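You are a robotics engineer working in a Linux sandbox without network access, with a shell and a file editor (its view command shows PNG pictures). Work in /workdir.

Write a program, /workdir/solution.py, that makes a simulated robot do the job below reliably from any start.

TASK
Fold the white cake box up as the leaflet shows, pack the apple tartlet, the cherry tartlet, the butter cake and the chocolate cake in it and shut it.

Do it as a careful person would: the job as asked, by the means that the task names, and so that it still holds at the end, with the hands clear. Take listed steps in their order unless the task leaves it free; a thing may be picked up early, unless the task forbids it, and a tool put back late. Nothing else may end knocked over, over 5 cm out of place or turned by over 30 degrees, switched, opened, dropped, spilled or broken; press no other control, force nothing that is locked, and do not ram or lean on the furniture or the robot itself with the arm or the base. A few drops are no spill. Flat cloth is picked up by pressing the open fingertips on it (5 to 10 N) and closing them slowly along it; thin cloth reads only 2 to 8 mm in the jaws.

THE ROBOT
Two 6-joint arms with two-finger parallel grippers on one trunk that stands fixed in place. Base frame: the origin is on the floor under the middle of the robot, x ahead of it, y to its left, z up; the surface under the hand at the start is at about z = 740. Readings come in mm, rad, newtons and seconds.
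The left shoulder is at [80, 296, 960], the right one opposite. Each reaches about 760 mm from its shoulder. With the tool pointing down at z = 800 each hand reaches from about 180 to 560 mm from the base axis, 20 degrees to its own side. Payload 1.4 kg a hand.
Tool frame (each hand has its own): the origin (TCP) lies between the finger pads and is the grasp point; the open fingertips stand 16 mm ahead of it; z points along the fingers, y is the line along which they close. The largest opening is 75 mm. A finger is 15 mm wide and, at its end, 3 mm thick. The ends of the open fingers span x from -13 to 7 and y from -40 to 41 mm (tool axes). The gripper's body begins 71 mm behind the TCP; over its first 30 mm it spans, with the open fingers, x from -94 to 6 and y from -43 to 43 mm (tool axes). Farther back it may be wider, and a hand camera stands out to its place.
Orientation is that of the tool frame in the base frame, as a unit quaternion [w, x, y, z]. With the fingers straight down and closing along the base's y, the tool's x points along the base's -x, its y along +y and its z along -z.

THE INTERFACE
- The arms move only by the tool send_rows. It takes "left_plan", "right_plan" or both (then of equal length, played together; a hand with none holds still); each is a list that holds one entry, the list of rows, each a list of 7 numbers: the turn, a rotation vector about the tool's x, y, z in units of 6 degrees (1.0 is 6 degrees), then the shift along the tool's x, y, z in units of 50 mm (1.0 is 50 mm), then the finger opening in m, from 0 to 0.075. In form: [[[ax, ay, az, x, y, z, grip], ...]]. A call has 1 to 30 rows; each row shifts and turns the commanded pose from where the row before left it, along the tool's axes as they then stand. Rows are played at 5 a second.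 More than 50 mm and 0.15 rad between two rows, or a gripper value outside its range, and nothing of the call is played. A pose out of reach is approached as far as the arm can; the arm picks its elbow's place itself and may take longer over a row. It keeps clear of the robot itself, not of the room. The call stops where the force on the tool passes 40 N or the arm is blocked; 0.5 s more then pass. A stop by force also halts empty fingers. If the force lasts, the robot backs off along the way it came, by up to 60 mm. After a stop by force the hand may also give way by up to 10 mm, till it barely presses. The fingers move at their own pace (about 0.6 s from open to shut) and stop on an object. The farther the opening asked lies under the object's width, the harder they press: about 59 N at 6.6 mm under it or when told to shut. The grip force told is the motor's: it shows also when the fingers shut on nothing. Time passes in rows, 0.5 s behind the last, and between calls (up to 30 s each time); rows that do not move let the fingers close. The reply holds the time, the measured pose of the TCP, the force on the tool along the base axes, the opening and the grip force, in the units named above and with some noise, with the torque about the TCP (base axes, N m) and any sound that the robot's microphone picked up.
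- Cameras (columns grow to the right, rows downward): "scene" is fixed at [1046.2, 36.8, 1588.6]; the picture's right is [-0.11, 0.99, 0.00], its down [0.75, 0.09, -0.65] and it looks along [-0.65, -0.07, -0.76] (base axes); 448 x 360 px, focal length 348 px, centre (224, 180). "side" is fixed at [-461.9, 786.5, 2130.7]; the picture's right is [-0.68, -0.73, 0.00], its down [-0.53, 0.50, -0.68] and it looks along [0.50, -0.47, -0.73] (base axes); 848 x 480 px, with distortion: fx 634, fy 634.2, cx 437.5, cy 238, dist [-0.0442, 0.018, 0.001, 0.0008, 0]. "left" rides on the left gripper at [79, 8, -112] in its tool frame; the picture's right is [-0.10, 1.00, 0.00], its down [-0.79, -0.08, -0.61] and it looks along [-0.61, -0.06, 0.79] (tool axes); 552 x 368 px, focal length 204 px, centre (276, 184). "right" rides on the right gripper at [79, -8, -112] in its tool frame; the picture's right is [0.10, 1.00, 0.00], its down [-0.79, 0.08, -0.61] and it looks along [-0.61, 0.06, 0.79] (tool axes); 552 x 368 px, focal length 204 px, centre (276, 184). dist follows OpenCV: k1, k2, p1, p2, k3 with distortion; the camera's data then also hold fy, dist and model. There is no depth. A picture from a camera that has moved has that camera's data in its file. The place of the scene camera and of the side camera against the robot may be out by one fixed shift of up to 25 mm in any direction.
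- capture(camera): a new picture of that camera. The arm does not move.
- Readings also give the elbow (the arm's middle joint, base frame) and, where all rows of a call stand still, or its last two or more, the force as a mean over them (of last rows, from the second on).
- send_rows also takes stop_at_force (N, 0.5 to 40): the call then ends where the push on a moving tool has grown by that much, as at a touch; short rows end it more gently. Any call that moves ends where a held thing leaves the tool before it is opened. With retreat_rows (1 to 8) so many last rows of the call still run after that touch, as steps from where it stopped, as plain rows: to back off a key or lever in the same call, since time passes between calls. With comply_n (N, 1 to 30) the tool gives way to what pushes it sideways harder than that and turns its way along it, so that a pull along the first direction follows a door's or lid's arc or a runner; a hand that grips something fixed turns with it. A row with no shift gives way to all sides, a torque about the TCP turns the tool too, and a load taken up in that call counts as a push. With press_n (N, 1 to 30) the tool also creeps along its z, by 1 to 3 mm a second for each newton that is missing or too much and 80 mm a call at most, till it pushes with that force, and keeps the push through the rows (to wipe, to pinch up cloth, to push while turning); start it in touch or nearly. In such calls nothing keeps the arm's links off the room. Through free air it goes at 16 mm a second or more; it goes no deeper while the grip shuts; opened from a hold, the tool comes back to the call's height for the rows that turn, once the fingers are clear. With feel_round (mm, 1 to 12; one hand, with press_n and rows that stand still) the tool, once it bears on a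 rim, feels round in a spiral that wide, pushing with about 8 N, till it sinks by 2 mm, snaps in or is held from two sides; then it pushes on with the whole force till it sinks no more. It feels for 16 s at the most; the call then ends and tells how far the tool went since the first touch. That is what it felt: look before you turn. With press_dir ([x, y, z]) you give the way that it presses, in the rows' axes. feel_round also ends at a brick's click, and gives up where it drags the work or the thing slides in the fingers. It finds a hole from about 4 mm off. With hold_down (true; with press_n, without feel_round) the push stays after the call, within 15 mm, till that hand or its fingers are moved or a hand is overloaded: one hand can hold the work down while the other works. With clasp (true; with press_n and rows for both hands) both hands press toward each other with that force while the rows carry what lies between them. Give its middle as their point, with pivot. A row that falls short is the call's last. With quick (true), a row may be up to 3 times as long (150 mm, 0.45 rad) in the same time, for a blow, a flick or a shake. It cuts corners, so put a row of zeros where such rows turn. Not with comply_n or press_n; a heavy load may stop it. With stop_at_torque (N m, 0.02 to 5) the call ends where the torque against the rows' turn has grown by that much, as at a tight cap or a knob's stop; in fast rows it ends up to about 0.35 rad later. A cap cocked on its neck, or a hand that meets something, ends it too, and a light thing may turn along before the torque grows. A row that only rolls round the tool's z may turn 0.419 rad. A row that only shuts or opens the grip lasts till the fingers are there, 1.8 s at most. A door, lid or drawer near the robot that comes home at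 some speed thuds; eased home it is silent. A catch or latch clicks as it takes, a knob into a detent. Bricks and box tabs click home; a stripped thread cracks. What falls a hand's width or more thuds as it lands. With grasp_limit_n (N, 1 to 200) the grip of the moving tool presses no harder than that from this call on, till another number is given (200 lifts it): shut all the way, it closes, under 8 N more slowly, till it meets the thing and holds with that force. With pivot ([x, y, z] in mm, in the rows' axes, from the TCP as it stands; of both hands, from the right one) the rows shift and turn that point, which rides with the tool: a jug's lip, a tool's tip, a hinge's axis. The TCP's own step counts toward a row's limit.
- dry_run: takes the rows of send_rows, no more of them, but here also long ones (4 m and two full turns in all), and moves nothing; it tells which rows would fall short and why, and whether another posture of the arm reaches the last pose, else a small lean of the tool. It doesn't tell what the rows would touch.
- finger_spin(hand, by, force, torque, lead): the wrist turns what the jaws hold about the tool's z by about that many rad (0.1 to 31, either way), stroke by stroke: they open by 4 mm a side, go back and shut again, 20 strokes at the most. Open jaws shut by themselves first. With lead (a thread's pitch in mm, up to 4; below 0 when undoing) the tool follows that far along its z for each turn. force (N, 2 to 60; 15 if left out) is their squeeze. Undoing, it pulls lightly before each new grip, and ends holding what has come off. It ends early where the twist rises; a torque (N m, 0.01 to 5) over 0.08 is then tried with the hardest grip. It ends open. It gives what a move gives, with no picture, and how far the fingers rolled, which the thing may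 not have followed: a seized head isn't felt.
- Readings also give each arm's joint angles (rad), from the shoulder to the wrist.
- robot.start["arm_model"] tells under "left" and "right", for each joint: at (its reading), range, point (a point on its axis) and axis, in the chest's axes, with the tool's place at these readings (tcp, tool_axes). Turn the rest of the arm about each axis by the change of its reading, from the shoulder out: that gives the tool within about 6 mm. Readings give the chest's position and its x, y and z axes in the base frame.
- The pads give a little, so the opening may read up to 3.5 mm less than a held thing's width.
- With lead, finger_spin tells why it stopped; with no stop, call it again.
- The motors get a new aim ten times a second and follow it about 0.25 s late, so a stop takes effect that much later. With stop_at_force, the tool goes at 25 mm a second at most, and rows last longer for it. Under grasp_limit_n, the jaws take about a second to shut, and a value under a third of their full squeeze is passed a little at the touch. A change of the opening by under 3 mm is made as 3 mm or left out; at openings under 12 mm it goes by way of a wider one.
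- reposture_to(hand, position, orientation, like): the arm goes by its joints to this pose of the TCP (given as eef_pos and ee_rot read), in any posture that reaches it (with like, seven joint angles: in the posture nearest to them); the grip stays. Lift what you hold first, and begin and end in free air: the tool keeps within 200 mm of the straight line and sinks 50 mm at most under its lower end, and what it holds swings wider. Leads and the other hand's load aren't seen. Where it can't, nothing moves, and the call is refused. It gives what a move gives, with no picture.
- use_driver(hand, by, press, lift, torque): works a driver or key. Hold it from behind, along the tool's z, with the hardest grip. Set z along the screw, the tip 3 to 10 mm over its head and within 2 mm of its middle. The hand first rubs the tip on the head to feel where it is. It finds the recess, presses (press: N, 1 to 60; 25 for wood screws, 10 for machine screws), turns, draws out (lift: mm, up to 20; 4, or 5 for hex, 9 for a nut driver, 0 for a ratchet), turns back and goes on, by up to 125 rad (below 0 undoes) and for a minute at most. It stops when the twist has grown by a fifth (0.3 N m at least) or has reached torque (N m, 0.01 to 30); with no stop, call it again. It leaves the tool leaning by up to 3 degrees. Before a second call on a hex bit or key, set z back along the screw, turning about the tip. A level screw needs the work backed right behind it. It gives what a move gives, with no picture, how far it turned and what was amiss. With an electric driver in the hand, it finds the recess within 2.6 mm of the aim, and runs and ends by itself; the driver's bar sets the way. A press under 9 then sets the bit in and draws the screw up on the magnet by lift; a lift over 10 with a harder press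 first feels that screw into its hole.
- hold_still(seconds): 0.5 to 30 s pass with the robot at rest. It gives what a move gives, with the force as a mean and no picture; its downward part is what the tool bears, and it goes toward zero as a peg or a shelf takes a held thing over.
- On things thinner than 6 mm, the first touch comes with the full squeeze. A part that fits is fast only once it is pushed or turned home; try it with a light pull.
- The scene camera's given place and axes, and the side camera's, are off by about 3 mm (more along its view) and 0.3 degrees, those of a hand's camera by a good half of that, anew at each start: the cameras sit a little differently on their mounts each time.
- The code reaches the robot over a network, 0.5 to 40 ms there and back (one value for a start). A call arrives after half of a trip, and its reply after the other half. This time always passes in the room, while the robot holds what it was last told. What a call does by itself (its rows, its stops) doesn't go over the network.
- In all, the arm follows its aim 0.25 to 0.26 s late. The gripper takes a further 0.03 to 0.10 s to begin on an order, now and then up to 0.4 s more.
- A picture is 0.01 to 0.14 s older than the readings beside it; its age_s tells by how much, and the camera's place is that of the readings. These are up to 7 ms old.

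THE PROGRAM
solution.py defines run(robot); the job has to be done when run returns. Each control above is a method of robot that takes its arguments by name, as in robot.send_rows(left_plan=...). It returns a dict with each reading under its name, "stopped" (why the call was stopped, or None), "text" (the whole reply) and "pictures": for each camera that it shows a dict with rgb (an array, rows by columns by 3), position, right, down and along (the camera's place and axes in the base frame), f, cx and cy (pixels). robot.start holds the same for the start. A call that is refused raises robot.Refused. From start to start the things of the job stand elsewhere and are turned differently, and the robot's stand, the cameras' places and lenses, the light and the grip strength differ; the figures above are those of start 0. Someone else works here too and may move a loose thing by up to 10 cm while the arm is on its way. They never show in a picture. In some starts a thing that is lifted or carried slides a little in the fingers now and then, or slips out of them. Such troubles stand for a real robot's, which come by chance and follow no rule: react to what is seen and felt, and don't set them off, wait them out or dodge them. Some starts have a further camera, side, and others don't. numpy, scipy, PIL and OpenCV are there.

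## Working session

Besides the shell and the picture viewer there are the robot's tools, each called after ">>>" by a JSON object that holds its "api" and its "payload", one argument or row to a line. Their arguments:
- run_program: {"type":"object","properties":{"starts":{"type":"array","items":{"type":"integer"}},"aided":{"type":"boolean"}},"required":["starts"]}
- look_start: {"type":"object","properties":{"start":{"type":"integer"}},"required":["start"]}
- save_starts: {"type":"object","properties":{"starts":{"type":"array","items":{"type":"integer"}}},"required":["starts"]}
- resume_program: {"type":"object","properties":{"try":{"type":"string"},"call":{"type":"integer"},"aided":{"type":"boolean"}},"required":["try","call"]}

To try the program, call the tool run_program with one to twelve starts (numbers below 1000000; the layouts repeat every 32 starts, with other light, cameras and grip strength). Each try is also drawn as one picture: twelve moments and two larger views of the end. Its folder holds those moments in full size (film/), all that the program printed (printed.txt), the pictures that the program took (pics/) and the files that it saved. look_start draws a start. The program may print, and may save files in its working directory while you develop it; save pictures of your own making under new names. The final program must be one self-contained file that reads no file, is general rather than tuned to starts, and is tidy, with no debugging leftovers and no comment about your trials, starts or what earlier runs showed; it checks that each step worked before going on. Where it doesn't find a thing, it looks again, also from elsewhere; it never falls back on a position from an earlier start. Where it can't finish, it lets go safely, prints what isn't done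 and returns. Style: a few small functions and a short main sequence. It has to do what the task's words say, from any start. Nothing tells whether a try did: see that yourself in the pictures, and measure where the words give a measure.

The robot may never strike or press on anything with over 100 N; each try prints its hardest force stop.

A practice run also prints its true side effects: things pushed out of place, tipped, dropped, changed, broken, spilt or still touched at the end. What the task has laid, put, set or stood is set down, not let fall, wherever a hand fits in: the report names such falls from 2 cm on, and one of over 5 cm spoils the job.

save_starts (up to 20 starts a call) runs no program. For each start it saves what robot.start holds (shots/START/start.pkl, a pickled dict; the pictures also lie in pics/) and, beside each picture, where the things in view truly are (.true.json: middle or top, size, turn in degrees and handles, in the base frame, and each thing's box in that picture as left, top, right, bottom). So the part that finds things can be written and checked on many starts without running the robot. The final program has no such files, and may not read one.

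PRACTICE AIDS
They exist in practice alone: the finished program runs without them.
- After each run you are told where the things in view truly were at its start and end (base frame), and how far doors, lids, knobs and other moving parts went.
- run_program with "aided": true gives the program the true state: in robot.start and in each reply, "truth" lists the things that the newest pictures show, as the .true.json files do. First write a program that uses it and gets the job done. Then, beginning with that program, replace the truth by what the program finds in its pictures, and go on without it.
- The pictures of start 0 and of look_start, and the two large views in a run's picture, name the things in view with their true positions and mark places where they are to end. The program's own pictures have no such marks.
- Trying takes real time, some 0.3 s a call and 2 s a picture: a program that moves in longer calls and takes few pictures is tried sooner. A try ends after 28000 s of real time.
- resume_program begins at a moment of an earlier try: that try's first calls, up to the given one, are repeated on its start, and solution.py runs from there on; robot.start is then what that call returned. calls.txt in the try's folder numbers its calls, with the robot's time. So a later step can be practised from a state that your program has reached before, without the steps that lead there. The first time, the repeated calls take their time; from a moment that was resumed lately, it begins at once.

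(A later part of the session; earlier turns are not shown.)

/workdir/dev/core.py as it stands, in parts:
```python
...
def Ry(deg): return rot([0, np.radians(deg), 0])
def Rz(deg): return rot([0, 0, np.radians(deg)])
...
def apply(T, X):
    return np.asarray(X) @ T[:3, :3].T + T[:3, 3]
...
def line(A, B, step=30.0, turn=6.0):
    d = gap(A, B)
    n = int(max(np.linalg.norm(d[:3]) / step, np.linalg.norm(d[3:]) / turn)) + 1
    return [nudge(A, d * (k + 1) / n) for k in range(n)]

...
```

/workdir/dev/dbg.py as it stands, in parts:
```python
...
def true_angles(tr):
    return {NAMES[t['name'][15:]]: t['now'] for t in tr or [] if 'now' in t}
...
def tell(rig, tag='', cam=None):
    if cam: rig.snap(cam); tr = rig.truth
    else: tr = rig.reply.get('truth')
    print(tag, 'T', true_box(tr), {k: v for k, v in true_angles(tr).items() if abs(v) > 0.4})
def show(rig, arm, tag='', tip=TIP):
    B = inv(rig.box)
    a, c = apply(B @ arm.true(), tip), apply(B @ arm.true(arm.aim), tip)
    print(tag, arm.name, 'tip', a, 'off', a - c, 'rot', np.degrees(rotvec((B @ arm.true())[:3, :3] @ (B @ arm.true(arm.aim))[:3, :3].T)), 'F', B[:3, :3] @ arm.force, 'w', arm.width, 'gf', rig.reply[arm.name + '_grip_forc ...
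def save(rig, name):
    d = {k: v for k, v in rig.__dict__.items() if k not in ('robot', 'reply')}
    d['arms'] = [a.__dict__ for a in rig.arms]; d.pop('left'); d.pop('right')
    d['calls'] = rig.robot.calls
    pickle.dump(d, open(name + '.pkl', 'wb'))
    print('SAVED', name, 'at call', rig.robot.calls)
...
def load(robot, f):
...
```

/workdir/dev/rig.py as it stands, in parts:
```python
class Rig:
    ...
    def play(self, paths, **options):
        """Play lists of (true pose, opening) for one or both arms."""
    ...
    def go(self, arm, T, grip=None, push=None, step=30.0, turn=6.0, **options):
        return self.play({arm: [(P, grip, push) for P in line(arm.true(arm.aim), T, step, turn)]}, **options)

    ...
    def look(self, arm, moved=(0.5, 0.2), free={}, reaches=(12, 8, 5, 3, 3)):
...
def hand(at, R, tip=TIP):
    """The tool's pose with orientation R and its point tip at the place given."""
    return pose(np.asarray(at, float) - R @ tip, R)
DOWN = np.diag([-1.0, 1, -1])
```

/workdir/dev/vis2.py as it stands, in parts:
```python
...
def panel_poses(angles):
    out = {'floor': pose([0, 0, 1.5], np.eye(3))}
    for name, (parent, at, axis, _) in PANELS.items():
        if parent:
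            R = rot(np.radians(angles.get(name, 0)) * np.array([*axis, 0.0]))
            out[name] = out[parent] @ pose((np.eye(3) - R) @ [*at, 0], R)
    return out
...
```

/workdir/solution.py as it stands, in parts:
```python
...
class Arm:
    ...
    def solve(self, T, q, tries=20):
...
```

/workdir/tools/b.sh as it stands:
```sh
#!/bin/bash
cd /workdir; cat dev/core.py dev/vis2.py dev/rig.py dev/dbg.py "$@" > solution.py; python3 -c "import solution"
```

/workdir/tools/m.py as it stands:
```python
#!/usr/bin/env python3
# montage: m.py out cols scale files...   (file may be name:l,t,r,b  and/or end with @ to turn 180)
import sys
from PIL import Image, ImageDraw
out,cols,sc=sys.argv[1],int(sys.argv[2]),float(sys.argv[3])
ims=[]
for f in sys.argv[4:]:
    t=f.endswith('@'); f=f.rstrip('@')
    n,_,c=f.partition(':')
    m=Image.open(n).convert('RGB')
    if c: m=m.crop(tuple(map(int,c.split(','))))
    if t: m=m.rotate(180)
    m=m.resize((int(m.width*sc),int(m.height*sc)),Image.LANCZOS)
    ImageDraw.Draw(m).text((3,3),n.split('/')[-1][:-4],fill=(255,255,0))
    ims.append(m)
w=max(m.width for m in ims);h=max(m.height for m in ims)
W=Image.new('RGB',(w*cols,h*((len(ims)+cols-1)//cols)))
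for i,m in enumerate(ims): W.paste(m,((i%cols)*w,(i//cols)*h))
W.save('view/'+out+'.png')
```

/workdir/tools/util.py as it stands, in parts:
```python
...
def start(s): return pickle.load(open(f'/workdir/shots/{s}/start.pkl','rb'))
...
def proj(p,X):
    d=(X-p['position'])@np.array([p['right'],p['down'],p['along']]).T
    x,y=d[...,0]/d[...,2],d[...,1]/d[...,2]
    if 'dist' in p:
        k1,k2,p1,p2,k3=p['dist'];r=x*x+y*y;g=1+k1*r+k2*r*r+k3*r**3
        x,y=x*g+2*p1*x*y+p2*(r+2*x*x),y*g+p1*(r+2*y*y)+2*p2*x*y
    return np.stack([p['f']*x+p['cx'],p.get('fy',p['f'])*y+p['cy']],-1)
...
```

>>> {"api": "resume_program", "payload": {
  "try": "010_start20",
  "call": 21,
  "aided": true
}}

```text
start 20: the program ran to its end; ended at 64 s after 33 calls; force stops 0; side effects: cake box is still touched; picture: runs/011_start20/film.png
truly, at the start (base frame, mm): white cake box middle [403.0, 38.0, 741.0], turned -104.0 degrees; apple tartlet middle [360.0, 291.0, 757.0], turned 1.0 degrees; white cake box inside top [405.0, 38.0, 743.0], turned -104.0 degrees; cherry tartlet middle [359.0, 377.0, 757.0], turned 41.0 degrees; butter cake middle [294.0, -331.0, 757.0], turned -6.0 degrees; chocolate cake middle [380.0, -324.0, 757.0], turned 34.0 degrees; white cake box right side middle [377.0, -69.0, 741.0], turned to 0.0 degrees (shut 90.0, open 0.0); white cake box right front ear middle [280.0, -44.0, 741.0], turned to -0.0 degrees (shut 90.0, open 0.0); white cake box left front ear middle [333.0, 169.0, 741.0], turned to -0.0 degrees (shut 90.0, open 0.0); white cake box right back ear middle [471.0, -92.0, 741.0], turned to 0.0 degrees (shut 90.0, open 0.0); white cake box front wall middle [308.0, 62.0, 741.0], turned to -0.0 degrees (shut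 90.0, open 0.0); white cake box wall top middle [282.0, 68.0, 741.0], turned to -0.0 degrees (shut 90.0, open 0.0); white cake box inner wall middle [257.0, 75.0, 741.0], turned to 0.0 degrees (shut 90.0, open 0.0); white cake box left side middle [430.0, 145.0, 741.0], turned to 0.0 degrees (shut 90.0, open 0.0); white cake box back wall middle [498.0, 15.0, 741.0], turned to -0.0 degrees (shut 90.0, open 0.0); tartlet board middle [359.0, 334.0, 744.0], turned 1.0 degrees
truly, at the end (base frame, mm): white cake box middle [403.0, 39.0, 741.0], turned -104.0 degrees; apple tartlet middle [360.0, 291.0, 757.0], turned 1.0 degrees; white cake box inside top [405.0, 39.0, 743.0], turned -104.0 degrees; cherry tartlet middle [359.0, 377.0, 757.0], turned 41.0 degrees; butter cake middle [294.0, -331.0, 757.0], turned -6.0 degrees; chocolate cake middle [380.0, -324.0, 757.0], turned 34.0 degrees; white cake box right side middle [377.0, -68.0, 742.0], turned to 0.1 degrees (shut 90.0, open 0.0); white cake box left side middle [430.0, 146.0, 742.0], turned to 0.0 degrees (shut 90.0, open 0.0); white cake box front wall middle [309.0, 63.0, 742.0], turned to -0.0 degrees (shut 90.0, open 0.0); white cake box back wall middle [498.0, 16.0, 741.0], turned to 0.0 degrees (shut 90.0, open 0.0); white cake box right front ear middle [280.0, -43.0, 742.0], turned to 0.0 degrees (shut 90.0, open 0.0); white cake box right back ear middle [471.0, -91.0, 742.0], turned to 0.0 degrees (shut 90.0, open 0.0); white cake box left back ear middle [524.0, 123.0, 742.0], turned to 0.0 degrees (shut 90.0, open 0.0); white cake box left front ear middle [333.0, 170.0, 742.0], turned to -0.0 degrees (shut 90.0, open 0.0); white cake box wall top middle [282.0, 69.0, 742.0], turned to -0.0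 degrees (shut 90.0, open 0.0); white cake box inner wall middle [257.0, 76.0, 742.0], turned to -0.0 degrees (shut 90.0, open 0.0)
truly, parts that move: white cake box right side turns from 90 (shut) to 0 (open) degrees: 0 at the start, 0 to 12.4 on the way, 0.1 at the end; white cake box right front ear turns from 90 (shut) to 0 (open) degrees: -0 at the start, -0 to -0 on the way, 0 at the end; white cake box left front ear turns from 90 (shut) to 0 (open) degrees: -0 at the start, -0 to -0 on the way, -0 at the end; white cake box right back ear turns from 90 (shut) to 0 (open) degrees: 0 at the start, 0 to 0 on the way, 0 at the end; white cake box front wall turns from 90 (shut) to 0 (open) degrees: -0 at the start, -0 to -0 on the way, -0 at the end; white cake box wall top turns from 90 (shut) to 0 (open) degrees: -0 at the start, -0 to -0 on the way, -0 at the end; white cake box inner wall turns from 90 (shut) to 0 (open) degrees: 0 at the start, 0 to 0 on the way, -0 at the end; white cake box left side turns from 90 (shut) to 0 (open) degrees: 0 at the start, 0 to 0 on the way, 0 at the end
  look right 143 144 254 dx [-0.4  2.2  1.3  0.  -0.2  0.3] box [ 401.8   42.3 -103.9]
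down right tip [145.1  -0.8  -1.4] off [ 2.2 -0.7 -1.4] rot [ 0.3 -0.4 -0.1] F [1.2 0.3 4.4] w 40.0 gf 0.3 []
edge right tip [130.4   0.7  -0.7] off [-3.5  0.7 -0.7] rot [ 0.3  1.  -0.3] F [11.1 -1.8  0.3] w 40.7 gf 3.7 []
15 right tip [130.1   1.4   5.2] off [-2.3  1.4 -7.1] rot [ 0.5  0.8 -0.4] F [ 9.1  0.8 -2.1] w 40.7 gf 4.4 []
 T ([403.0, 39.0, 741.0], -104.0, 0) {'sideR': 6.0}
nopush T ([403.0, 39.0, 741.0], -104.0, 0) {}
released T ([403.0, 39.0, 741.0], -104.0, 0) {}
  look right 138 138 256 dx [-1.3  0.9  0.5 -0.  -0.1  0.1] box [ 401.6   43.  -103.9]
down right tip [146.5   0.7  -1.3] off [ 3.5  0.7 -1.3] rot [ 0.4 -0.4 -0.2] F [ 1.2 -1.   3.2] w 40.0 gf 0.0 []
edge right tip [131.    0.6  -0.2] off [-3.   0.7 -0.2] rot [ 0.4  1.  -0.5] F [9.5 0.8 0.5] w 40.9 gf 5.0 []
30 right tip [130.1   0.5  10.2] off [  2.5   0.6 -13.5] rot [ 0.5 -0.4 -0.3] F [ 7.5  0.5 -3.1] w 40.7 gf 3.2 []
 T ([403.0, 39.0, 741.0], -104.0, 0) {'sideR': 12.4}
nopush T ([403.0, 39.0, 741.0], -104.0, 0) {}
released T ([403.0, 39.0, 741.0], -104.0, 0) {}
  look right 139 141 257 dx [-0.9  0.6 -0.1  0.  -0.1  0. ] box [ 401.5   43.4 -103.9]
down right tip [146.5  -1.8  -1.4] off [ 3.6 -1.7 -1.4] rot [-0.  -0.7 -0.1] F [ 1.1 -0.7  1.9] w 40.0 gf 0.1 []
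edge right tip [130.9   0.6  -0.3] off [-3.1  0.6 -0.3] rot [ 0.4  0.8 -0.4] F [ 9.7 -1.1  1.9] w 40.9 gf 3.7 []
50 right tip [89.9  5.3 25.7] off [-27.1   5.3 -10.7] rot [2.3 4.7 0.1] F [-0.4 -0.2 -0.7] w 40.0 gf 0.1 []
 T ([403.0, 39.0, 741.0], -104.0, 0) {}
nopush T ([403.0, 39.0, 741.0], -104.0, 0) {}
released T ([403.0, 39.0, 741.0], -104.0, 0) {}
 T ([403.0, 39.0, 741.0], -104.0, 0) {}
```

```bash
cd /workdir && cat > dev/e7.py <<'E'
def run(robot):
    rig = load(robot, '010_start20/hold.pkl')
    L, R = rig.arms
    B0 = Rz(90) @ DOWN
    B = rig.box; W = B[:3, :3]
    w = 40
    f2 = np.array([1, -w / 2, 16])
    def at(x, z, roll, F=(0, 0)):
        return B @ hand([x, 0, z], Ry(roll) @ B0, f2), w, W @ [F[0], 0, F[1]]
    H = lambda z: B @ hand([-40, 0, z], Ry(-25) @ B0)
    rig.play({L: [(H(3), 0, np.array([0, 0, -f])) for f in (14, 18, 22)]})
    for roll, F, down in ((3, 12, 6), (0, 16, 6), (8, 16, 10)):
        rig.go(R, *at(146, 12, roll), step=10); rig.look(R)
        B = rig.box
        rig.play({R: [at(143, 4, roll), at(143, 1, roll), at(143, 0, roll, (0, -2))]}); show(rig, R, 'down', f2)
        rig.play({R: [at(140, 0, roll, (-1, -2)), at(137, 0, roll, (-2, -2)), at(134, 0, roll, (-3, -2)), at(134, 0, roll, (-F * .6, -down)), at(134, 0, roll, (-F, -down))]}); show(rig, R, 'edge', f2)
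        last = 0
        for th in range(6, 70, 6):
            rig.play({R: [at(86.5 + 47.5 * np.cos(a), 47.5 * np.sin(a), roll, (-F, 1)) for a in np.radians(np.linspace(last, th, 3)[1:])]}); show(rig, R, th, f2); tell(rig, cam='right')
            last = th
            if th > 6 and rig.reply['right_grip_force'] < 1: break
        a = np.radians(th)
        rig.go(R, *at(86.5 + 47.5 * np.cos(a), 47.5 * np.sin(a), roll))
        rig.go(R, *at(155, 47.5 * np.sin(a) + 5, roll), step=10); tell(rig, 'released', cam='right')
        if true_angles(rig.truth).get('sideR', 0) > 6: break
    save(rig, 'end')
    rig.robot.hold_still(seconds=10); tell(rig, cam='right')
E
tools/b.sh dev/e7.py
```

```text
(no output)
```

>>> {"api": "resume_program", "payload": {
  "try": "010_start20",
  "call": 21,
  "aided": true
}}

```text
start 20: the program ran to its end; ended at 52 s after 20 calls; force stops 0; side effects: cake box is still touched; picture: runs/012_start20/film.png
truly, at the start (base frame, mm): white cake box middle [403.0, 38.0, 741.0], turned -104.0 degrees; apple tartlet middle [360.0, 291.0, 757.0], turned 1.0 degrees; white cake box inside top [405.0, 38.0, 743.0], turned -104.0 degrees; cherry tartlet middle [359.0, 377.0, 757.0], turned 41.0 degrees; butter cake middle [294.0, -331.0, 757.0], turned -6.0 degrees; chocolate cake middle [380.0, -324.0, 757.0], turned 34.0 degrees; white cake box right side middle [377.0, -69.0, 741.0], turned to 0.0 degrees (shut 90.0, open 0.0); white cake box right front ear middle [280.0, -44.0, 741.0], turned to -0.0 degrees (shut 90.0, open 0.0); white cake box left front ear middle [333.0, 169.0, 741.0], turned to -0.0 degrees (shut 90.0, open 0.0); white cake box right back ear middle [471.0, -92.0, 741.0],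 turned to 0.0 degrees (shut 90.0, open 0.0); white cake box front wall middle [308.0, 62.0, 741.0], turned to -0.0 degrees (shut 90.0, open 0.0); white cake box wall top middle [282.0, 68.0, 741.0], turned to -0.0 degrees (shut 90.0, open 0.0); white cake box inner wall middle [257.0, 75.0, 741.0], turned to 0.0 degrees (shut 90.0, open 0.0); white cake box left side middle [430.0, 145.0, 741.0], turned to 0.0 degrees (shut 90.0, open 0.0); white cake box back wall middle [498.0, 15.0, 741.0], turned to -0.0 degrees (shut 90.0, open 0.0); tartlet board middle [359.0, 334.0, 744.0], turned 1.0 degrees
truly, at the end (base frame, mm): white cake box middle [403.0, 39.0, 741.0], turned -104.0 degrees; apple tartlet middle [360.0, 291.0, 757.0], turned 1.0 degrees; white cake box inside top [405.0, 39.0, 743.0], turned -104.0 degrees; cherry tartlet middle [359.0, 377.0, 757.0], turned 41.0 degrees; butter cake middle [294.0, -331.0, 757.0], turned -6.0 degrees; chocolate cake middle [380.0, -324.0, 757.0], turned 34.0 degrees; white cake box right side middle [377.0, -68.0, 745.0], turned to 7.8 degrees (shut 90.0, open 0.0); white cake box left side middle [430.0, 146.0, 741.0], turned to 0.0 degrees (shut 90.0, open 0.0); white cake box front wall middle [308.0, 63.0, 742.0], turned to -0.0 degrees (shut 90.0, open 0.0); white cake box back wall middle [498.0, 16.0, 741.0], turned to 0.0 degrees (shut 90.0, open 0.0); white cake box right front ear middle [280.0, -44.0, 745.0], turned to 0.0 degrees (shut 90.0, open 0.0); white cake box right back ear middle [471.0, -91.0, 745.0], turned to 0.0 degrees (shut 90.0, open 0.0); white cake box left back ear middle [524.0, 122.0, 742.0], turned to 0.0 degrees (shut 90.0, open 0.0); white cake box left front ear middle [333.0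, 170.0, 742.0], turned to -0.0 degrees (shut 90.0, open 0.0); white cake box wall top middle [282.0, 69.0, 742.0], turned to -0.0 degrees (shut 90.0, open 0.0); white cake box inner wall middle [257.0, 75.0, 742.0], turned to -0.0 degrees (shut 90.0, open 0.0)
truly, parts that move: white cake box right side turns from 90 (shut) to 0 (open) degrees: 0 at the start, 0 to 19.7 on the way, 7.8 at the end; white cake box right front ear turns from 90 (shut) to 0 (open) degrees: -0 at the start, -0 to -0 on the way, 0 at the end; white cake box left front ear turns from 90 (shut) to 0 (open) degrees: -0 at the start, -0 to -0 on the way, -0 at the end; white cake box right back ear turns from 90 (shut) to 0 (open) degrees: 0 at the start, 0 to 0 on the way, 0 at the end; white cake box front wall turns from 90 (shut) to 0 (open) degrees: -0 at the start, -0 to -0 on the way, -0 at the end; white cake box wall top turns from 90 (shut) to 0 (open) degrees: -0 at the start, -0 to -0 on the way, -0 at the end; white cake box inner wall turns from 90 (shut) to 0 (open) degrees: 0 at the start, 0 to 0 on the way, -0 at the end; white cake box left side turns from 90 (shut) to 0 (open) degrees: 0 at the start, 0 to 0 on the way, 0 at the end
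  look right 140 142 246 dx [-0.2  2.   1.1 -0.1 -0.2  0.3] box [ 401.7   42.2 -103.8]
down right tip [145.2  -1.2  -0.3] off [ 2.3 -1.2 -0.3] rot [-0.1 -0.3 -0.3] F [0.7 0.6 4.1] w 39.8 gf 0.1 []
edge right tip [129.6   0.7   0.2] off [-4.3  0.8  0.2] rot [ 0.1  1.  -0.5] F [11.7  0.4  6.2] w 40.9 gf 5.3 []
6 right tip [128.7   0.6   4.9] off [-5.   0.6 -0.1] rot [ 0.2  1.2 -0.4] F [11.   0.4 -2.6] w 40.9 gf 5.6 []
 T ([403.0, 38.0, 741.0], -104.0, 0) {'sideR': 4.1}
12 right tip [128.3   0.7   9.5] off [-4.6  0.7 -0.4] rot [-0.   1.1 -0.4] F [11.5 -0.6 -2.4] w 41.1 gf 5.2 []
 T ([403.0, 39.0, 741.0], -104.0, 0) {'sideR': 10.3}
18 right tip [127.6   0.7  12.9] off [-4.1  0.7 -1.7] rot [ 0.   1.1 -0.3] F [10.9 -0.6 -3.6] w 41.1 gf 5.1 []
 T ([403.0, 39.0, 741.0], -104.0, 0) {'sideR': 14.3}
24 right tip [126.1   1.3  17.3] off [-3.8  1.3 -2. ] rot [ 0.1  1.1 -0.2] F [10.5 -0.4 -1.9] w 40.9 gf 4.7 []
 T ([403.0, 39.0, 741.0], -104.0, 0) {'sideR': 19.7}
30 right tip [58.9 10.5 45.4] off [-68.7  10.5  21.6] rot [ 3.6 14.   0.8] F [-2.3  0.8 -0.2] w 40.0 gf 0.0 []
 T ([403.0, 39.0, 741.0], -104.0, 0) {'sideR': 7.8}
released T ([403.0, 39.0, 741.0], -104.0, 0) {'sideR': 7.8}
SAVED end at call 39
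 T ([403.0, 39.0, 741.0], -104.0, 0) {'sideR': 7.8}
```

```bash
cd /workdir
cat tools/util.py; ls runs/003_start0/pics runs/004_start0/pics | grep png | tr '\n' ' '; cat > tools/reach.py <<'E'
import sys,pickle; sys.path.insert(0,'/workdir')
from solution import *
st=pickle.load(open('/workdir/shots/20/start.pkl','rb'))
R=Arm(st,'right')
print(np.degrees(R.range).T); print(R.point); print(R.axis); print(np.degrees(R.at)); print(R.tool)
base=R.point[0]
def ok(T):
    q=np.array([0,.6,1.5,1.0,1.57,0]); 
    q,m=R.solve(T,R.q,60)
    return m<1 and q[2]>np.radians(25),q
for z in (3,50,150):
  for d in (200,250,300,350,400,450,500,550,600,650,700):
    out=[]
    for az in (0,45,90,135,180):
        good=[]
        for lean in range(0,95,3):
            Rm=Rz(az)@Ry(lean)@Rz(-az)@DOWN
            o,q=ok(hand([base[0]+d,base[1],740+z],Rm))
            if o: good.append(lean)
        out.append((min(good),max(good)) if good else None)
    print(z,d,out)
E
python3 tools/reach.py
```

```text
import json,glob,pickle,numpy as np,cv2
from PIL import Image
def truth(s):
    th={}
    for f in glob.glob(f'/workdir/shots/{s}/pics/*.true.json'):
        for t in json.load(open(f))['things']: th[t['name']]=t
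    return th
def start(s): return pickle.load(open(f'/workdir/shots/{s}/start.pkl','rb'))
def loadpic(f):
    p=json.load(open(f[:-4]+'.json'))
    for k in('position','right','down','along','dist'):
        if k in p:p[k]=np.array(p[k])
    p['rgb']=np.array(Image.open(f).convert('RGB'));return p
def proj(p,X):
    d=(X-p['position'])@np.array([p['right'],p['down'],p['along']]).T
    x,y=d[...,0]/d[...,2],d[...,1]/d[...,2]
    if 'dist' in p:
        k1,k2,p1,p2,k3=p['dist'];r=x*x+y*y;g=1+k1*r+k2*r*r+k3*r**3
        x,y=x*g+2*p1*x*y+p2*(r+2*x*x),y*g+p1*(r+2*y*y)+2*p2*x*y
    return np.stack([p['f']*x+p['cx'],p.get('fy',p['f'])*y+p['cy']],-1)
def boxpose(th):
    b=th['white cake box'];a=np.radians(b['yaw'])
    T=np.eye(4);T[:2,:2]=[[np.cos(a),-np.sin(a)],[np.sin(a),np.cos(a)]];T[:3,3]=[*b['centre'][:2],740];return T
000_left.png 000_right.png 000_scene.png 000_side.png 001_left.png 000_left.png 000_right.png 000_scene.png 000_side.png 002_right.png 004_right.png 007_right.png 011_left.png 013_left.png 015_left.png 019_right.png 022_right.png 024_right.png 025_left.png 026_scene.png 027_side.png [[-148.  -88.    2.  -88.    2. -118.]
 [ 173.  118.  175.   88.  178.  118.]]
[[  59.9 -300.   919. ]
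 [  76.5 -288.8  959.9]
 [ 153.8 -236.8 1206.9]
 [ 362.7  -96.2 1193.1]
 [ 395.8  -74.  1119.3]
 [ 363.3  -96.1 1083.8]]
[[ 0.   0.   1. ]
 [-0.6  0.8  0. ]
 [-0.6  0.8  0. ]
 [-0.6  0.8  0. ]
 [-0.8 -0.6 -0. ]
 [ 0.  -0.  -1. ]]
[33.9 20.7 86.2 72.8 90.3 33.7]
[[ -1.   -0.    0.  320.3]
 [ -0.    1.   -0.  -96.6]
 [ -0.   -0.   -1.  952.5]
 [  0.    0.    0.    1. ]]
3 200 [(0, 60), (0, 66), (0, 81), (0, 84), (0, 30)]
3 250 [(0, 48), (0, 57), (0, 78), (0, 87), (0, 42)]
3 300 [(0, 39), (0, 45), (0, 72), (0, 84), (0, 54)]
3 350 [(0, 27), (0, 36), (0, 69), (0, 81), (0, 60)]
3 400 [(0, 18), (0, 24), (0, 63), (0, 84), (0, 66)]
3 450 [(0, 6), (0, 9), (0, 45), (0, 87), (0, 69)]
3 500 [None, None, None, (6, 90), (3, 75)]
3 550 [None, None, None, (21, 93), (15, 81)]
3 600 [None, None, None, (39, 93), (27, 90)]
3 650 [None, None, None, (63, 93), (39, 93)]
3 700 [None, None, None, None, (51, 93)]
50 200 [(0, 54), (0, 63), (0, 81), (0, 84), (0, 36)]
50 250 [(0, 45), (0, 54), (0, 75), (0, 87), (0, 45)]
50 300 [(0, 36), (0, 42), (0, 72), (0, 84), (0, 57)]
50 350 [(0, 24), (0, 33), (0, 66), (0, 84), (0, 66)]
50 400 [(0, 15), (0, 21), (0, 60), (0, 84), (0, 69)]
50 450 [(0, 6), (0, 9), (0, 45), (0, 87), (0, 75)]
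50 500 [None, None, None, (9, 90), (6, 78)]
50 550 [None, None, None, (24, 93), (18, 84)]
50 600 [None, None, None, (42, 93), (27, 90)]
50 650 [None, None, None, (63, 93), (39, 93)]
50 700 [None, None, None, None, (51, 93)]
150 200 [(0, 39), (0, 45), (0, 66), (0, 84), (0, 60)]
150 250 [(0, 30), (0, 36), (0, 66), (0, 87), (0, 63)]
150 300 [(0, 21), (0, 30), (0, 60), (0, 87), (0, 69)]
150 350 [(0, 15), (0, 21), (0, 57), (0, 87), (0, 81)]
150 400 [(0, 6), (0, 9), (0, 48), (0, 90), (0, 84)]
150 450 [None, None, None, (3, 90), (3, 87)]
150 500 [None, None, None, (18, 93), (12, 90)]
150 550 [None, None, None, (33, 93), (24, 93)]
150 600 [None, None, None, (48, 93), (33, 93)]
150 650 [None, None, None, (66, 93), (45, 93)]
150 700 [None, None, None, None, (54, 93)]
```

```bash
cd /workdir && cat tools/ortho.py; python3 tools/m.py a 3 0.8 runs/004_start0/pics/0{02,04,07,19,22}_right.png runs/004_start0/pics/026_scene.png
```

```text
import sys;sys.path.insert(0,'/workdir/tools')
from util import *
def ortho(p,T,sc=2):
    xs=np.arange(-160,160,1/sc);ys=np.arange(320,-200,-1/sc)
    X,Y=np.meshgrid(xs,ys);P=np.stack([X,Y,X*0+3],-1)@T[:3,:3].T+T[:3,3]
    uv=proj(p,P).astype('float32')-0.5
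    return cv2.remap(p['rgb'],uv[...,0],uv[...,1],cv2.INTER_CUBIC)
ims=[ortho(start(30)['pictures']['scene'],boxpose(truth(30))),ortho(loadpic('/workdir/runs/004_start0/pics/025_left.png'),boxpose(truth(0))),ortho(start(0)['pictures']['left'],boxpose(truth(0)))]
for m in ims:
    for x in range(-150,151,50): cv2.line(m,((x+160)*2,0),((x+160)*2,12),(255,0,0),1)
    for y in range(-200,301,50): cv2.line(m,(0,(320-y)*2),(12,(320-y)*2),(255,0,0),1);cv2.putText(m,str(y),(14,(320-y)*2+4),0,0.4,(255,255,0))
Image.fromarray(np.hstack(ims)).save('/workdir/view/a.png')
```

View /workdir/view/a.png

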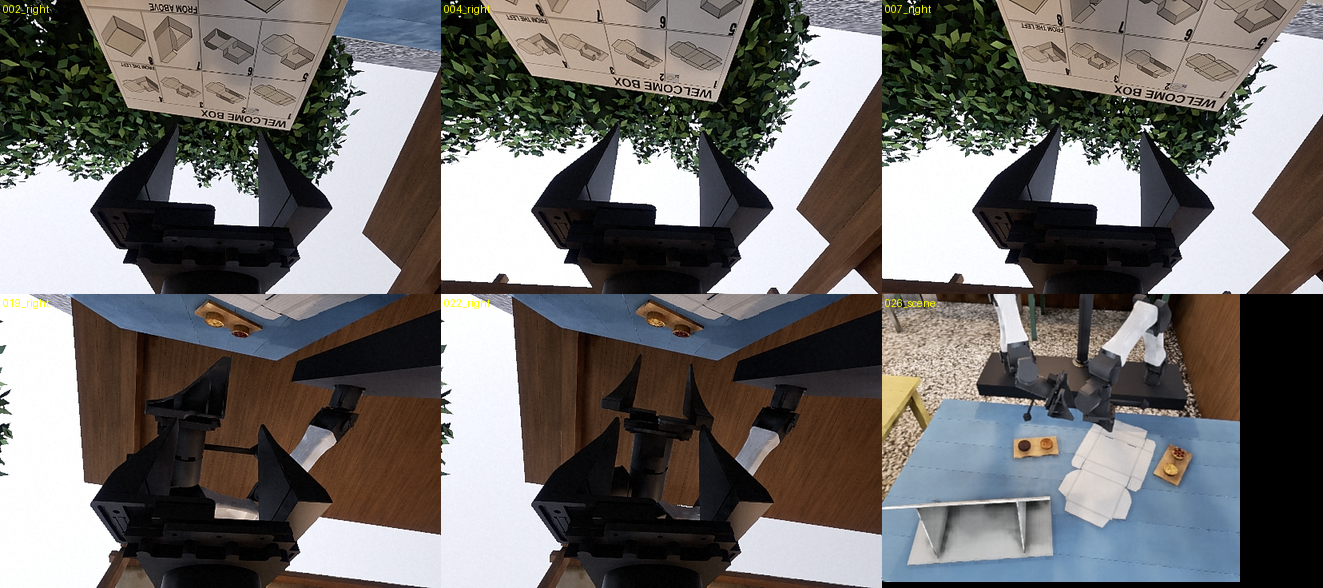

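```bash
cd /workdir && cat > tools/top.py <<'E'
import sys;sys.path.insert(0,'/workdir/tools')
from util import *
def ortho(p,z=741,sc=0.33):
    xs=np.arange(900,-100,-1/sc);ys=np.arange(650,-650,-1/sc)
    Y,X=np.meshgrid(ys,xs);P=np.stack([X,Y,X*0+z],-1)
    uv=proj(p,P).astype('float32')-0.5
    m=cv2.remap(p['rgb'],uv[...,0],uv[...,1],cv2.INTER_CUBIC)
    for x in range(0,900,100): cv2.line(m,(0,int((900-x)*sc)),(8,int((900-x)*sc)),(255,0,0),1);cv2.putText(m,str(x),(9,int((900-x)*sc)+4),0,0.3,(255,255,0))
    for y in (-300,300): cv2.circle(m,(int((650-y)*sc),int(840*sc)),int(470*sc),(255,0,0),1)
    return m
ss=list(map(int,sys.argv[1:]))
ims=[ortho(start(s)['pictures']['scene']) for s in ss]
for m,s in zip(ims,ss): cv2.putText(m,str(s),(380,20),0,0.6,(255,255,0))
Image.fromarray(np.vstack([np.hstack(ims[i:i+3]) for i in range(0,len(ims),3)])).save('/workdir/view/a.png')
E
python3 tools/top.py 0 2 4 12 15 21 22 26 27; python3 tools/m.py b 2 2.2 runs/004_start0/pics/019_right.png:130,60,440,260@ runs/004_start0/pics/022_right.png:130,60,440,260@
```

```text
(no output)
```

View /workdir/view/a.png

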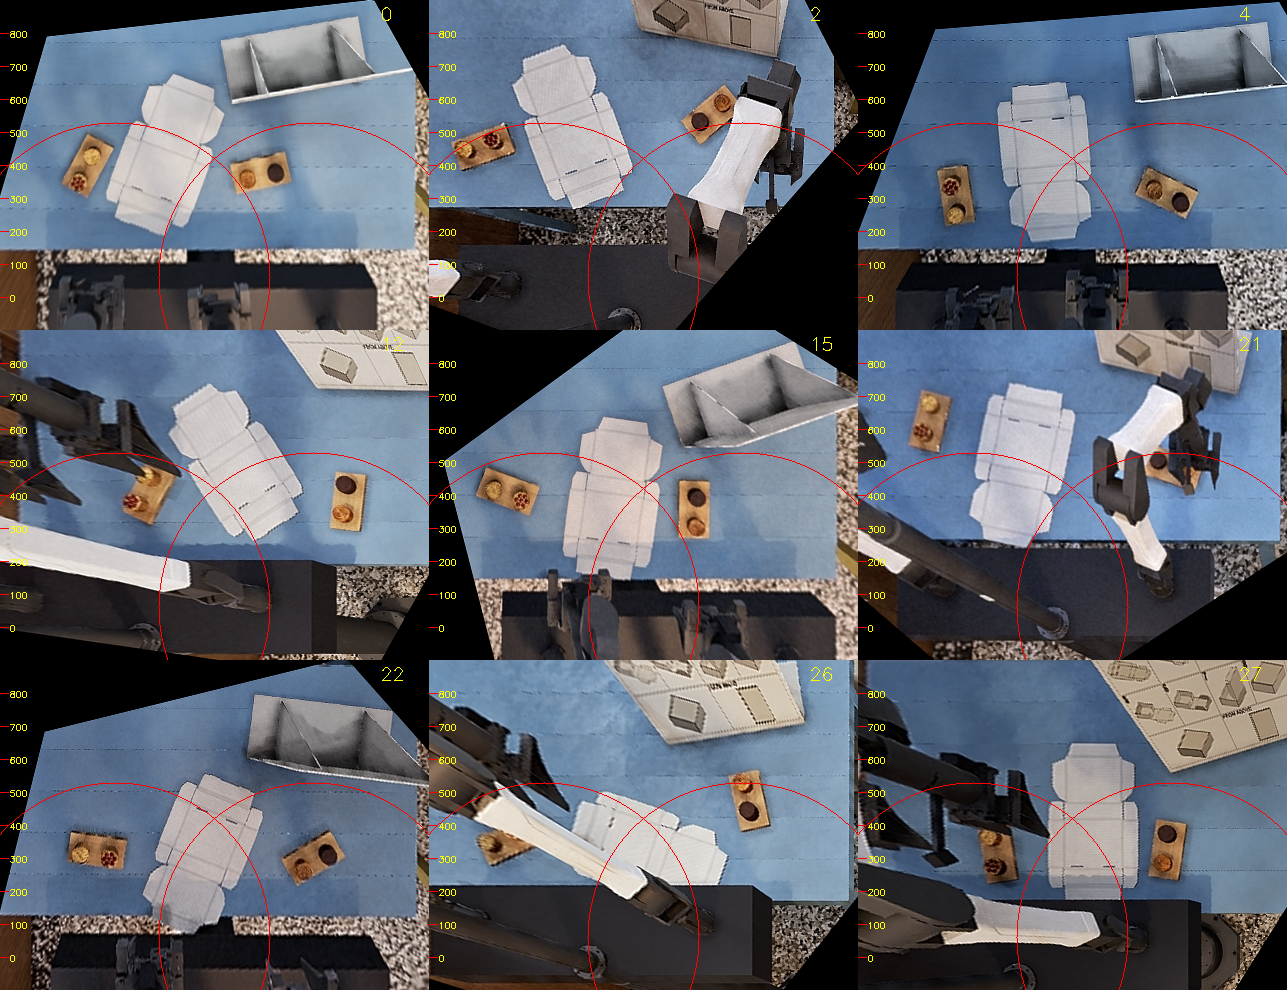

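View /workdir/view/b.png

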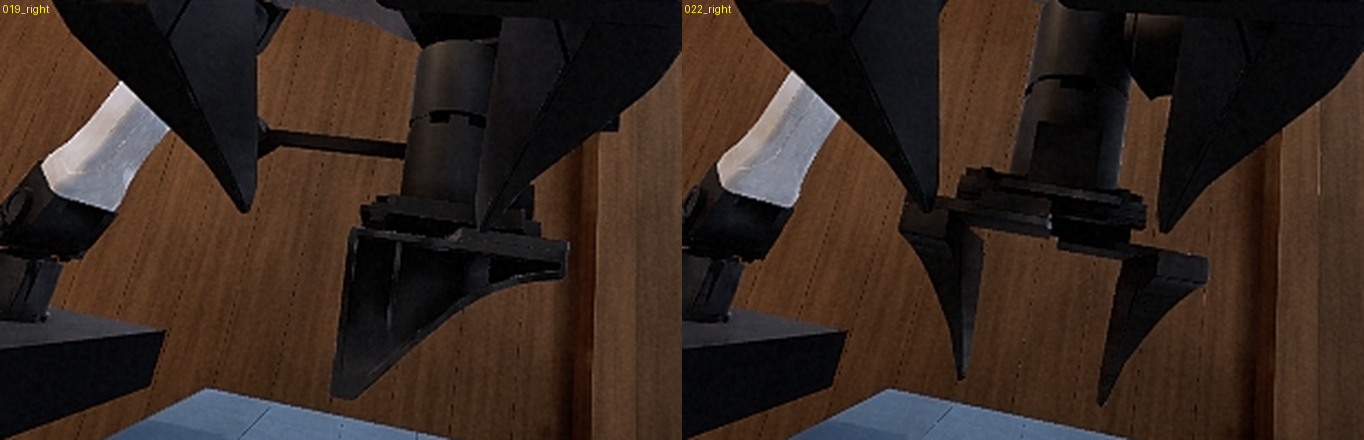

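```bash
cd /workdir
cat > dev/e8.py <<'E'
def run(robot):
    rig = load(robot, '010_start20/hold.pkl')
    L, R = rig.arms
    B0 = Rz(90) @ DOWN
    B = rig.box; W = B[:3, :3]
    w = 45
    f2 = np.array([1, -w / 2, 16])
    def at(p, yaw, roll, F=(0, 0, 0)):
        return B @ hand(p, Rz(yaw) @ Ry(roll) @ B0, f2), w, W @ np.array(F, float)
    H = lambda z: B @ hand([-40, 0, z], Ry(-25) @ B0)
    rig.play({L: [(H(3), 0, np.array([0, 0, -f])) for f in (14, 16)]})
    P = np.array([127, -120, 0.]); n = np.array([.88, -.47, 0]); Z = np.array([0, 0, 1.])
    rig.go(R, *at(P + 12 * n + 40 * Z, -28, 8)); rig.look(R); B = rig.box
    rig.go(R, *at(P + 12 * n + 10 * Z, -28, 8), step=10)
    rig.play({R: [at(P + 10 * n + 4 * Z, -28, 8), at(P + 10 * n, -28, 8), at(P + 10 * n, -28, 8, -2 * Z)]}); show(rig, R, 'down', f2)
    F = 4
    rig.play({R: [at(P + d * n, -28, 8, -f * n - 2 * Z) for d, f in ((7, 1), (3, 1.5), (0, 2), (0, 3), (0, F))]}); show(rig, R, 'edge', f2)
    def pt(a): return apply(panel_poses({'fearR': a, 'sideR': min(a, 12) / 2})['fearR'], P - [0, 0, 1.5])
    last = 0
    for th in (15, 32):
        rig.play({R: [at(pt(a), -28, 8, -F * n + Z) for a in np.linspace(last, th, 6)[1:]]}); show(rig, R, th, f2); tell(rig, cam='right'); last = th
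    rig.play({R: [at(pt(th), -28, 8, -F / 2 * n), at(pt(th), -28, 8), at(pt(th) + 8 * n, -28, 8), at(pt(th) + 20 * n, -28, 8)]}); tell(rig, 'released', cam='right')
    roll = 45
    rig.go(R, *at([145, -108, 12], 0, roll)); show(rig, R, 'ready', f2)
    rig.play({R: [at([143, -108, 6], 0, roll), at([141, -108, 2], 0, roll), at([138, -108, 1.5], 0, roll, (0, 0, -1)), at([131, -108, 1.5], 0, roll, (0, 0, -1)), at([124, -108, 1.5], 0, roll, (0, 0, -1))]}); show(rig, R, 'under', f2); tell(rig, cam='right')
    save(rig, 'under')
    for y0, y1, f0, f1 in ((-108, -80, 0, 2), (-80, -50, 2, 3), (-50, -20, 3, 3)):
        rig.play({R: [at([124, y, 1.5], 0, roll, (-f, 0.5, 0)) for y, f in zip(np.linspace(y0, y1, 6)[1:], np.linspace(f0, f1, 6)[1:])]}); show(rig, R, y1, f2); tell(rig, cam='right')
    rig.play({R: [at([86.5 + 35 * np.cos(a), -20, 35 * np.sin(a)], 0, roll, (-3, 0, 3)) for a in np.radians(np.linspace(0, 40, 7)[1:])]}); show(rig, R, 'lift', f2); tell(rig, cam='right')
    save(rig, 'lift')
E
tools/b.sh dev/e8.py
```

```text
(no output)
```

>>> {"api": "resume_program", "payload": {
  "try": "010_start20",
  "call": 21,
  "aided": true
}}

```text
start 20: the program ran to its end; ended at 48 s after 23 calls; force stops 0; side effects: cake box is still touched; picture: runs/013_start20/film.png
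truly, at the start (base frame, mm): white cake box middle [403.0, 38.0, 741.0], turned -104.0 degrees; apple tartlet middle [360.0, 291.0, 757.0], turned 1.0 degrees; white cake box inside top [405.0, 38.0, 743.0], turned -104.0 degrees; cherry tartlet middle [359.0, 377.0, 757.0], turned 41.0 degrees; butter cake middle [294.0, -331.0, 757.0], turned -6.0 degrees; chocolate cake middle [380.0, -324.0, 757.0], turned 34.0 degrees; white cake box right side middle [377.0, -69.0, 741.0], turned to 0.0 degrees (shut 90.0, open 0.0); white cake box right front ear middle [280.0, -44.0, 741.0], turned to -0.0 degrees (shut 90.0, open 0.0); white cake box left front ear middle [333.0, 169.0, 741.0], turned to -0.0 degrees (shut 90.0, open 0.0); white cake box right back ear middle [471.0, -92.0, 741.0], turned to 0.0 degrees (shut 90.0, open 0.0); white cake box front wall middle [308.0, 62.0, 741.0], turned to -0.0 degrees (shut 90.0, open 0.0); white cake box wall top middle [282.0, 68.0, 741.0], turned to -0.0 degrees (shut 90.0, open 0.0); white cake box inner wall middle [257.0, 75.0, 741.0], turned to 0.0 degrees (shut 90.0, open 0.0); white cake box left side middle [430.0, 145.0, 741.0], turned to 0.0 degrees (shut 90.0, open 0.0); white cake box back wall middle [498.0, 15.0, 741.0], turned to -0.0 degrees (shut 90.0, open 0.0); tartlet board middle [359.0, 334.0, 744.0], turned 1.0 degrees
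truly, at the end (base frame, mm): white cake box middle [403.0, 39.0, 741.0], turned -104.0 degrees; apple tartlet middle [360.0, 291.0, 757.0], turned 1.0 degrees; white cake box inside top [405.0, 38.0, 743.0], turned -104.0 degrees; cherry tartlet middle [359.0, 377.0, 757.0], turned 41.0 degrees; butter cake middle [294.0, -331.0, 757.0], turned -6.0 degrees; chocolate cake middle [380.0, -324.0, 757.0], turned 34.0 degrees; white cake box right side middle [377.0, -68.0, 742.0], turned to 0.7 degrees (shut 90.0, open 0.0); white cake box left side middle [430.0, 146.0, 742.0], turned to 0.0 degrees (shut 90.0, open 0.0); white cake box right front ear middle [280.0, -44.0, 746.0], turned to 8.7 degrees (shut 90.0, open 0.0); white cake box front wall middle [309.0, 62.0, 742.0], turned to 0.0 degrees (shut 90.0, open 0.0); white cake box back wall middle [498.0, 15.0, 741.0], turned to 0.0 degrees (shut 90.0, open 0.0); white cake box left back ear middle [524.0, 122.0, 742.0], turned to 0.0 degrees (shut 90.0, open 0.0); white cake box left front ear middle [333.0, 170.0, 742.0], turned to 0.0 degrees (shut 90.0, open 0.0); white cake box wall top middle [282.0, 69.0, 742.0], turned to -0.0 degrees (shut 90.0, open 0.0); white cake box inner wall middle [257.0, 75.0, 742.0], turned to -0.0 degrees (shut 90.0, open 0.0); white cake box lid middle [588.0, -7.0, 742.0], turned to -0.0 degrees (shut 90.0, open 0.0)
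truly, parts that move: white cake box right side turns from 90 (shut) to 0 (open) degrees: 0 at the start, 0 to 7 on the way, 0.7 at the end; white cake box right front ear turns from 90 (shut) to 0 (open) degrees: -0 at the start, -0 to 28.8 on the way, 8.7 at the end; white cake box left front ear turns from 90 (shut) to 0 (open) degrees: -0 at the start, -0 to -0 on the way, 0 at the end; white cake box right back ear turns from 90 (shut) to 0 (open) degrees: 0 at the start, 0 to 0 on the way, 0 at the end; white cake box front wall turns from 90 (shut) to 0 (open) degrees: -0 at the start, -0 to -0 on the way, 0 at the end; white cake box wall top turns from 90 (shut) to 0 (open) degrees: -0 at the start, -0 to -0 on the way, -0 at the end; white cake box inner wall turns from 90 (shut) to 0 (open) degrees: 0 at the start, 0 to 0 on the way, -0 at the end; white cake box left side turns from 90 (shut) to 0 (open) degrees: 0 at the start, 0 to 0 on the way, 0 at the end
  look right 170 172 278 dx [ 2.   0.3  0.4 -0.   0.1  0. ] box [ 402.3   41.6 -103.5]
down right tip [ 142.8 -129.6   -0.4] off [ 7.  -5.  -0.4] rot [-0.6 -1.2 -0.3] F [1.  0.1 7.2] w 45.1 gf 0.4 []
edge right tip [ 126.7 -119.6    0.5] off [-0.3  0.3  0.5] rot [ 0.2  0.  -0.3] F [ 4.1 -1.6  0.9] w 45.1 gf 1.0 []
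15 right tip [ 124.4 -117.3   18. ] off [-1.2  1.4  1.1] rot [ 0.5  0.5 -0.4] F [ 4.5 -1.8 -1.2] w 45.3 gf 2.1 []
 T ([403.0, 39.0, 741.0], -104.0, 0) {'fearR': 14.9, 'sideR': 4.4}
32 right tip [ 123.1 -111.7   31.8] off [-1.1  1.5  1.3] rot [ 0.9  0.5 -0.2] F [ 4.3 -2.4 -0.4] w 45.3 gf 1.1 []
 T ([403.0, 39.0, 741.0], -104.0, 0) {'fearR': 28.8, 'sideR': 7.0}
released T ([403.0, 39.0, 741.0], -104.0, 0) {'fearR': 8.7, 'sideR': 0.7}
STOP None ["right hand out of reach, approached as far as the arm canrow 7 (row 7: the arm would meet the robot's body; short by 2.0 mm and 0.105 rad)"]
ready right tip [ 149.1 -114.2   14.1] off [0. 0. 0.] rot [0. 0. 0.] F [ 0.3 -0.4  1.1] w 45.1 gf 0.1 []
STOP None ["right hand out of reach, approached as far as the arm canrow 1 (row 1: the arm would meet the robot's body; short by 7.0 mm and 0.14 rad)"]
under right tip [ 149.4 -114.2   14. ] off [0. 0. 0.] rot [0. 0. 0.] F [-0.2  1.4  0.4] w 45.1 gf 0.0 []
 T ([403.0, 39.0, 741.0], -104.0, 0) {'fearR': 8.7, 'sideR': 0.7}
SAVED under at call 36
STOP None ["right hand out of reach, approached as far as the arm canrow 1 (row 1: the arm would meet the robot's body; short by 18.0 mm and 0.14 rad)"]
-80 right tip [ 149.4 -114.2   14. ] off [0. 0. 0.] rot [0. 0. 0.] F [-1.1  0.   0.6] w 45.1 gf 0.1 []
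 T ([403.0, 39.0, 741.0], -104.0, 0) {'fearR': 8.7, 'sideR': 0.7}
STOP None ["right hand out of reach, approached as far as the arm canrow 1 (row 1: the arm would meet the robot's body; short by 30.0 mm and 0.14 rad)"]
-50 right tip [ 149.4 -114.2   14. ] off [0. 0. 0.] rot [0. 0. 0.] F [-0.4  0.2  0.8] w 45.1 gf 0.0 []
 T ([403.0, 39.0, 741.0], -104.0, 0) {'fearR': 8.7, 'sideR': 0.7}
-20 right tip [112.8 -15.2   7. ] off [-11.1   4.9   5.5] rot [1.9 2.4 0.8] F [ 0.7 -1.5  1.3] w 45.1 gf 0.1 []
 T ([403.0, 39.0, 741.0], -104.0, 0) {'sideR': 0.7, 'fearR': 8.7}
lift right tip [ 96.5 -15.8  38.8] off [-16.7   4.3  16.3] rot [1.  5.1 1.8] F [ 0.7 -0.2 -0.7] w 45.1 gf 0.2 []
 T ([403.0, 39.0, 741.0], -104.0, 0) {'sideR': 0.7, 'fearR': 8.7}
SAVED lift at call 44
```

```bash
cd /workdir && cat > tools/beam.py <<'E'
import sys;sys.path.insert(0,'/workdir/tools')
from util import *
import itertools
x0,x1,y,z0,z1=map(float,sys.argv[1:6])
ims=[]
for s,c in ((0,'scene'),(0,'side'),(21,'scene'),(20,'side')):
    p=start(s)['pictures'][c]; m=cv2.resize(p['rgb'],None,fx=1.6,fy=1.6,interpolation=cv2.INTER_CUBIC)
    m=(255*(m/255.)**0.6).astype('uint8')
    V=np.array(list(itertools.product((x0,x1),(-y,y),(z0,z1))))
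    for a,b in itertools.combinations(V,2):
        if np.sum(a!=b)==1:
            pts=np.linspace(a,b,20); d=(pts-p['position'])@np.array(p['along'])
            u=proj(p,pts[d>50])*1.6
            for q in u: cv2.circle(m,tuple(np.int32(q)),1,(255,0,0),-1)
    if c=='side': m=m[192:,320:320+717]
    ims.append(m[:576,:717])
Image.fromarray(np.vstack([np.hstack(ims[:2]),np.hstack(ims[2:])])).save('/workdir/view/a.png')
E
python3 tools/beam.py -110 120 430 833 893
```

```text
(no output)
```

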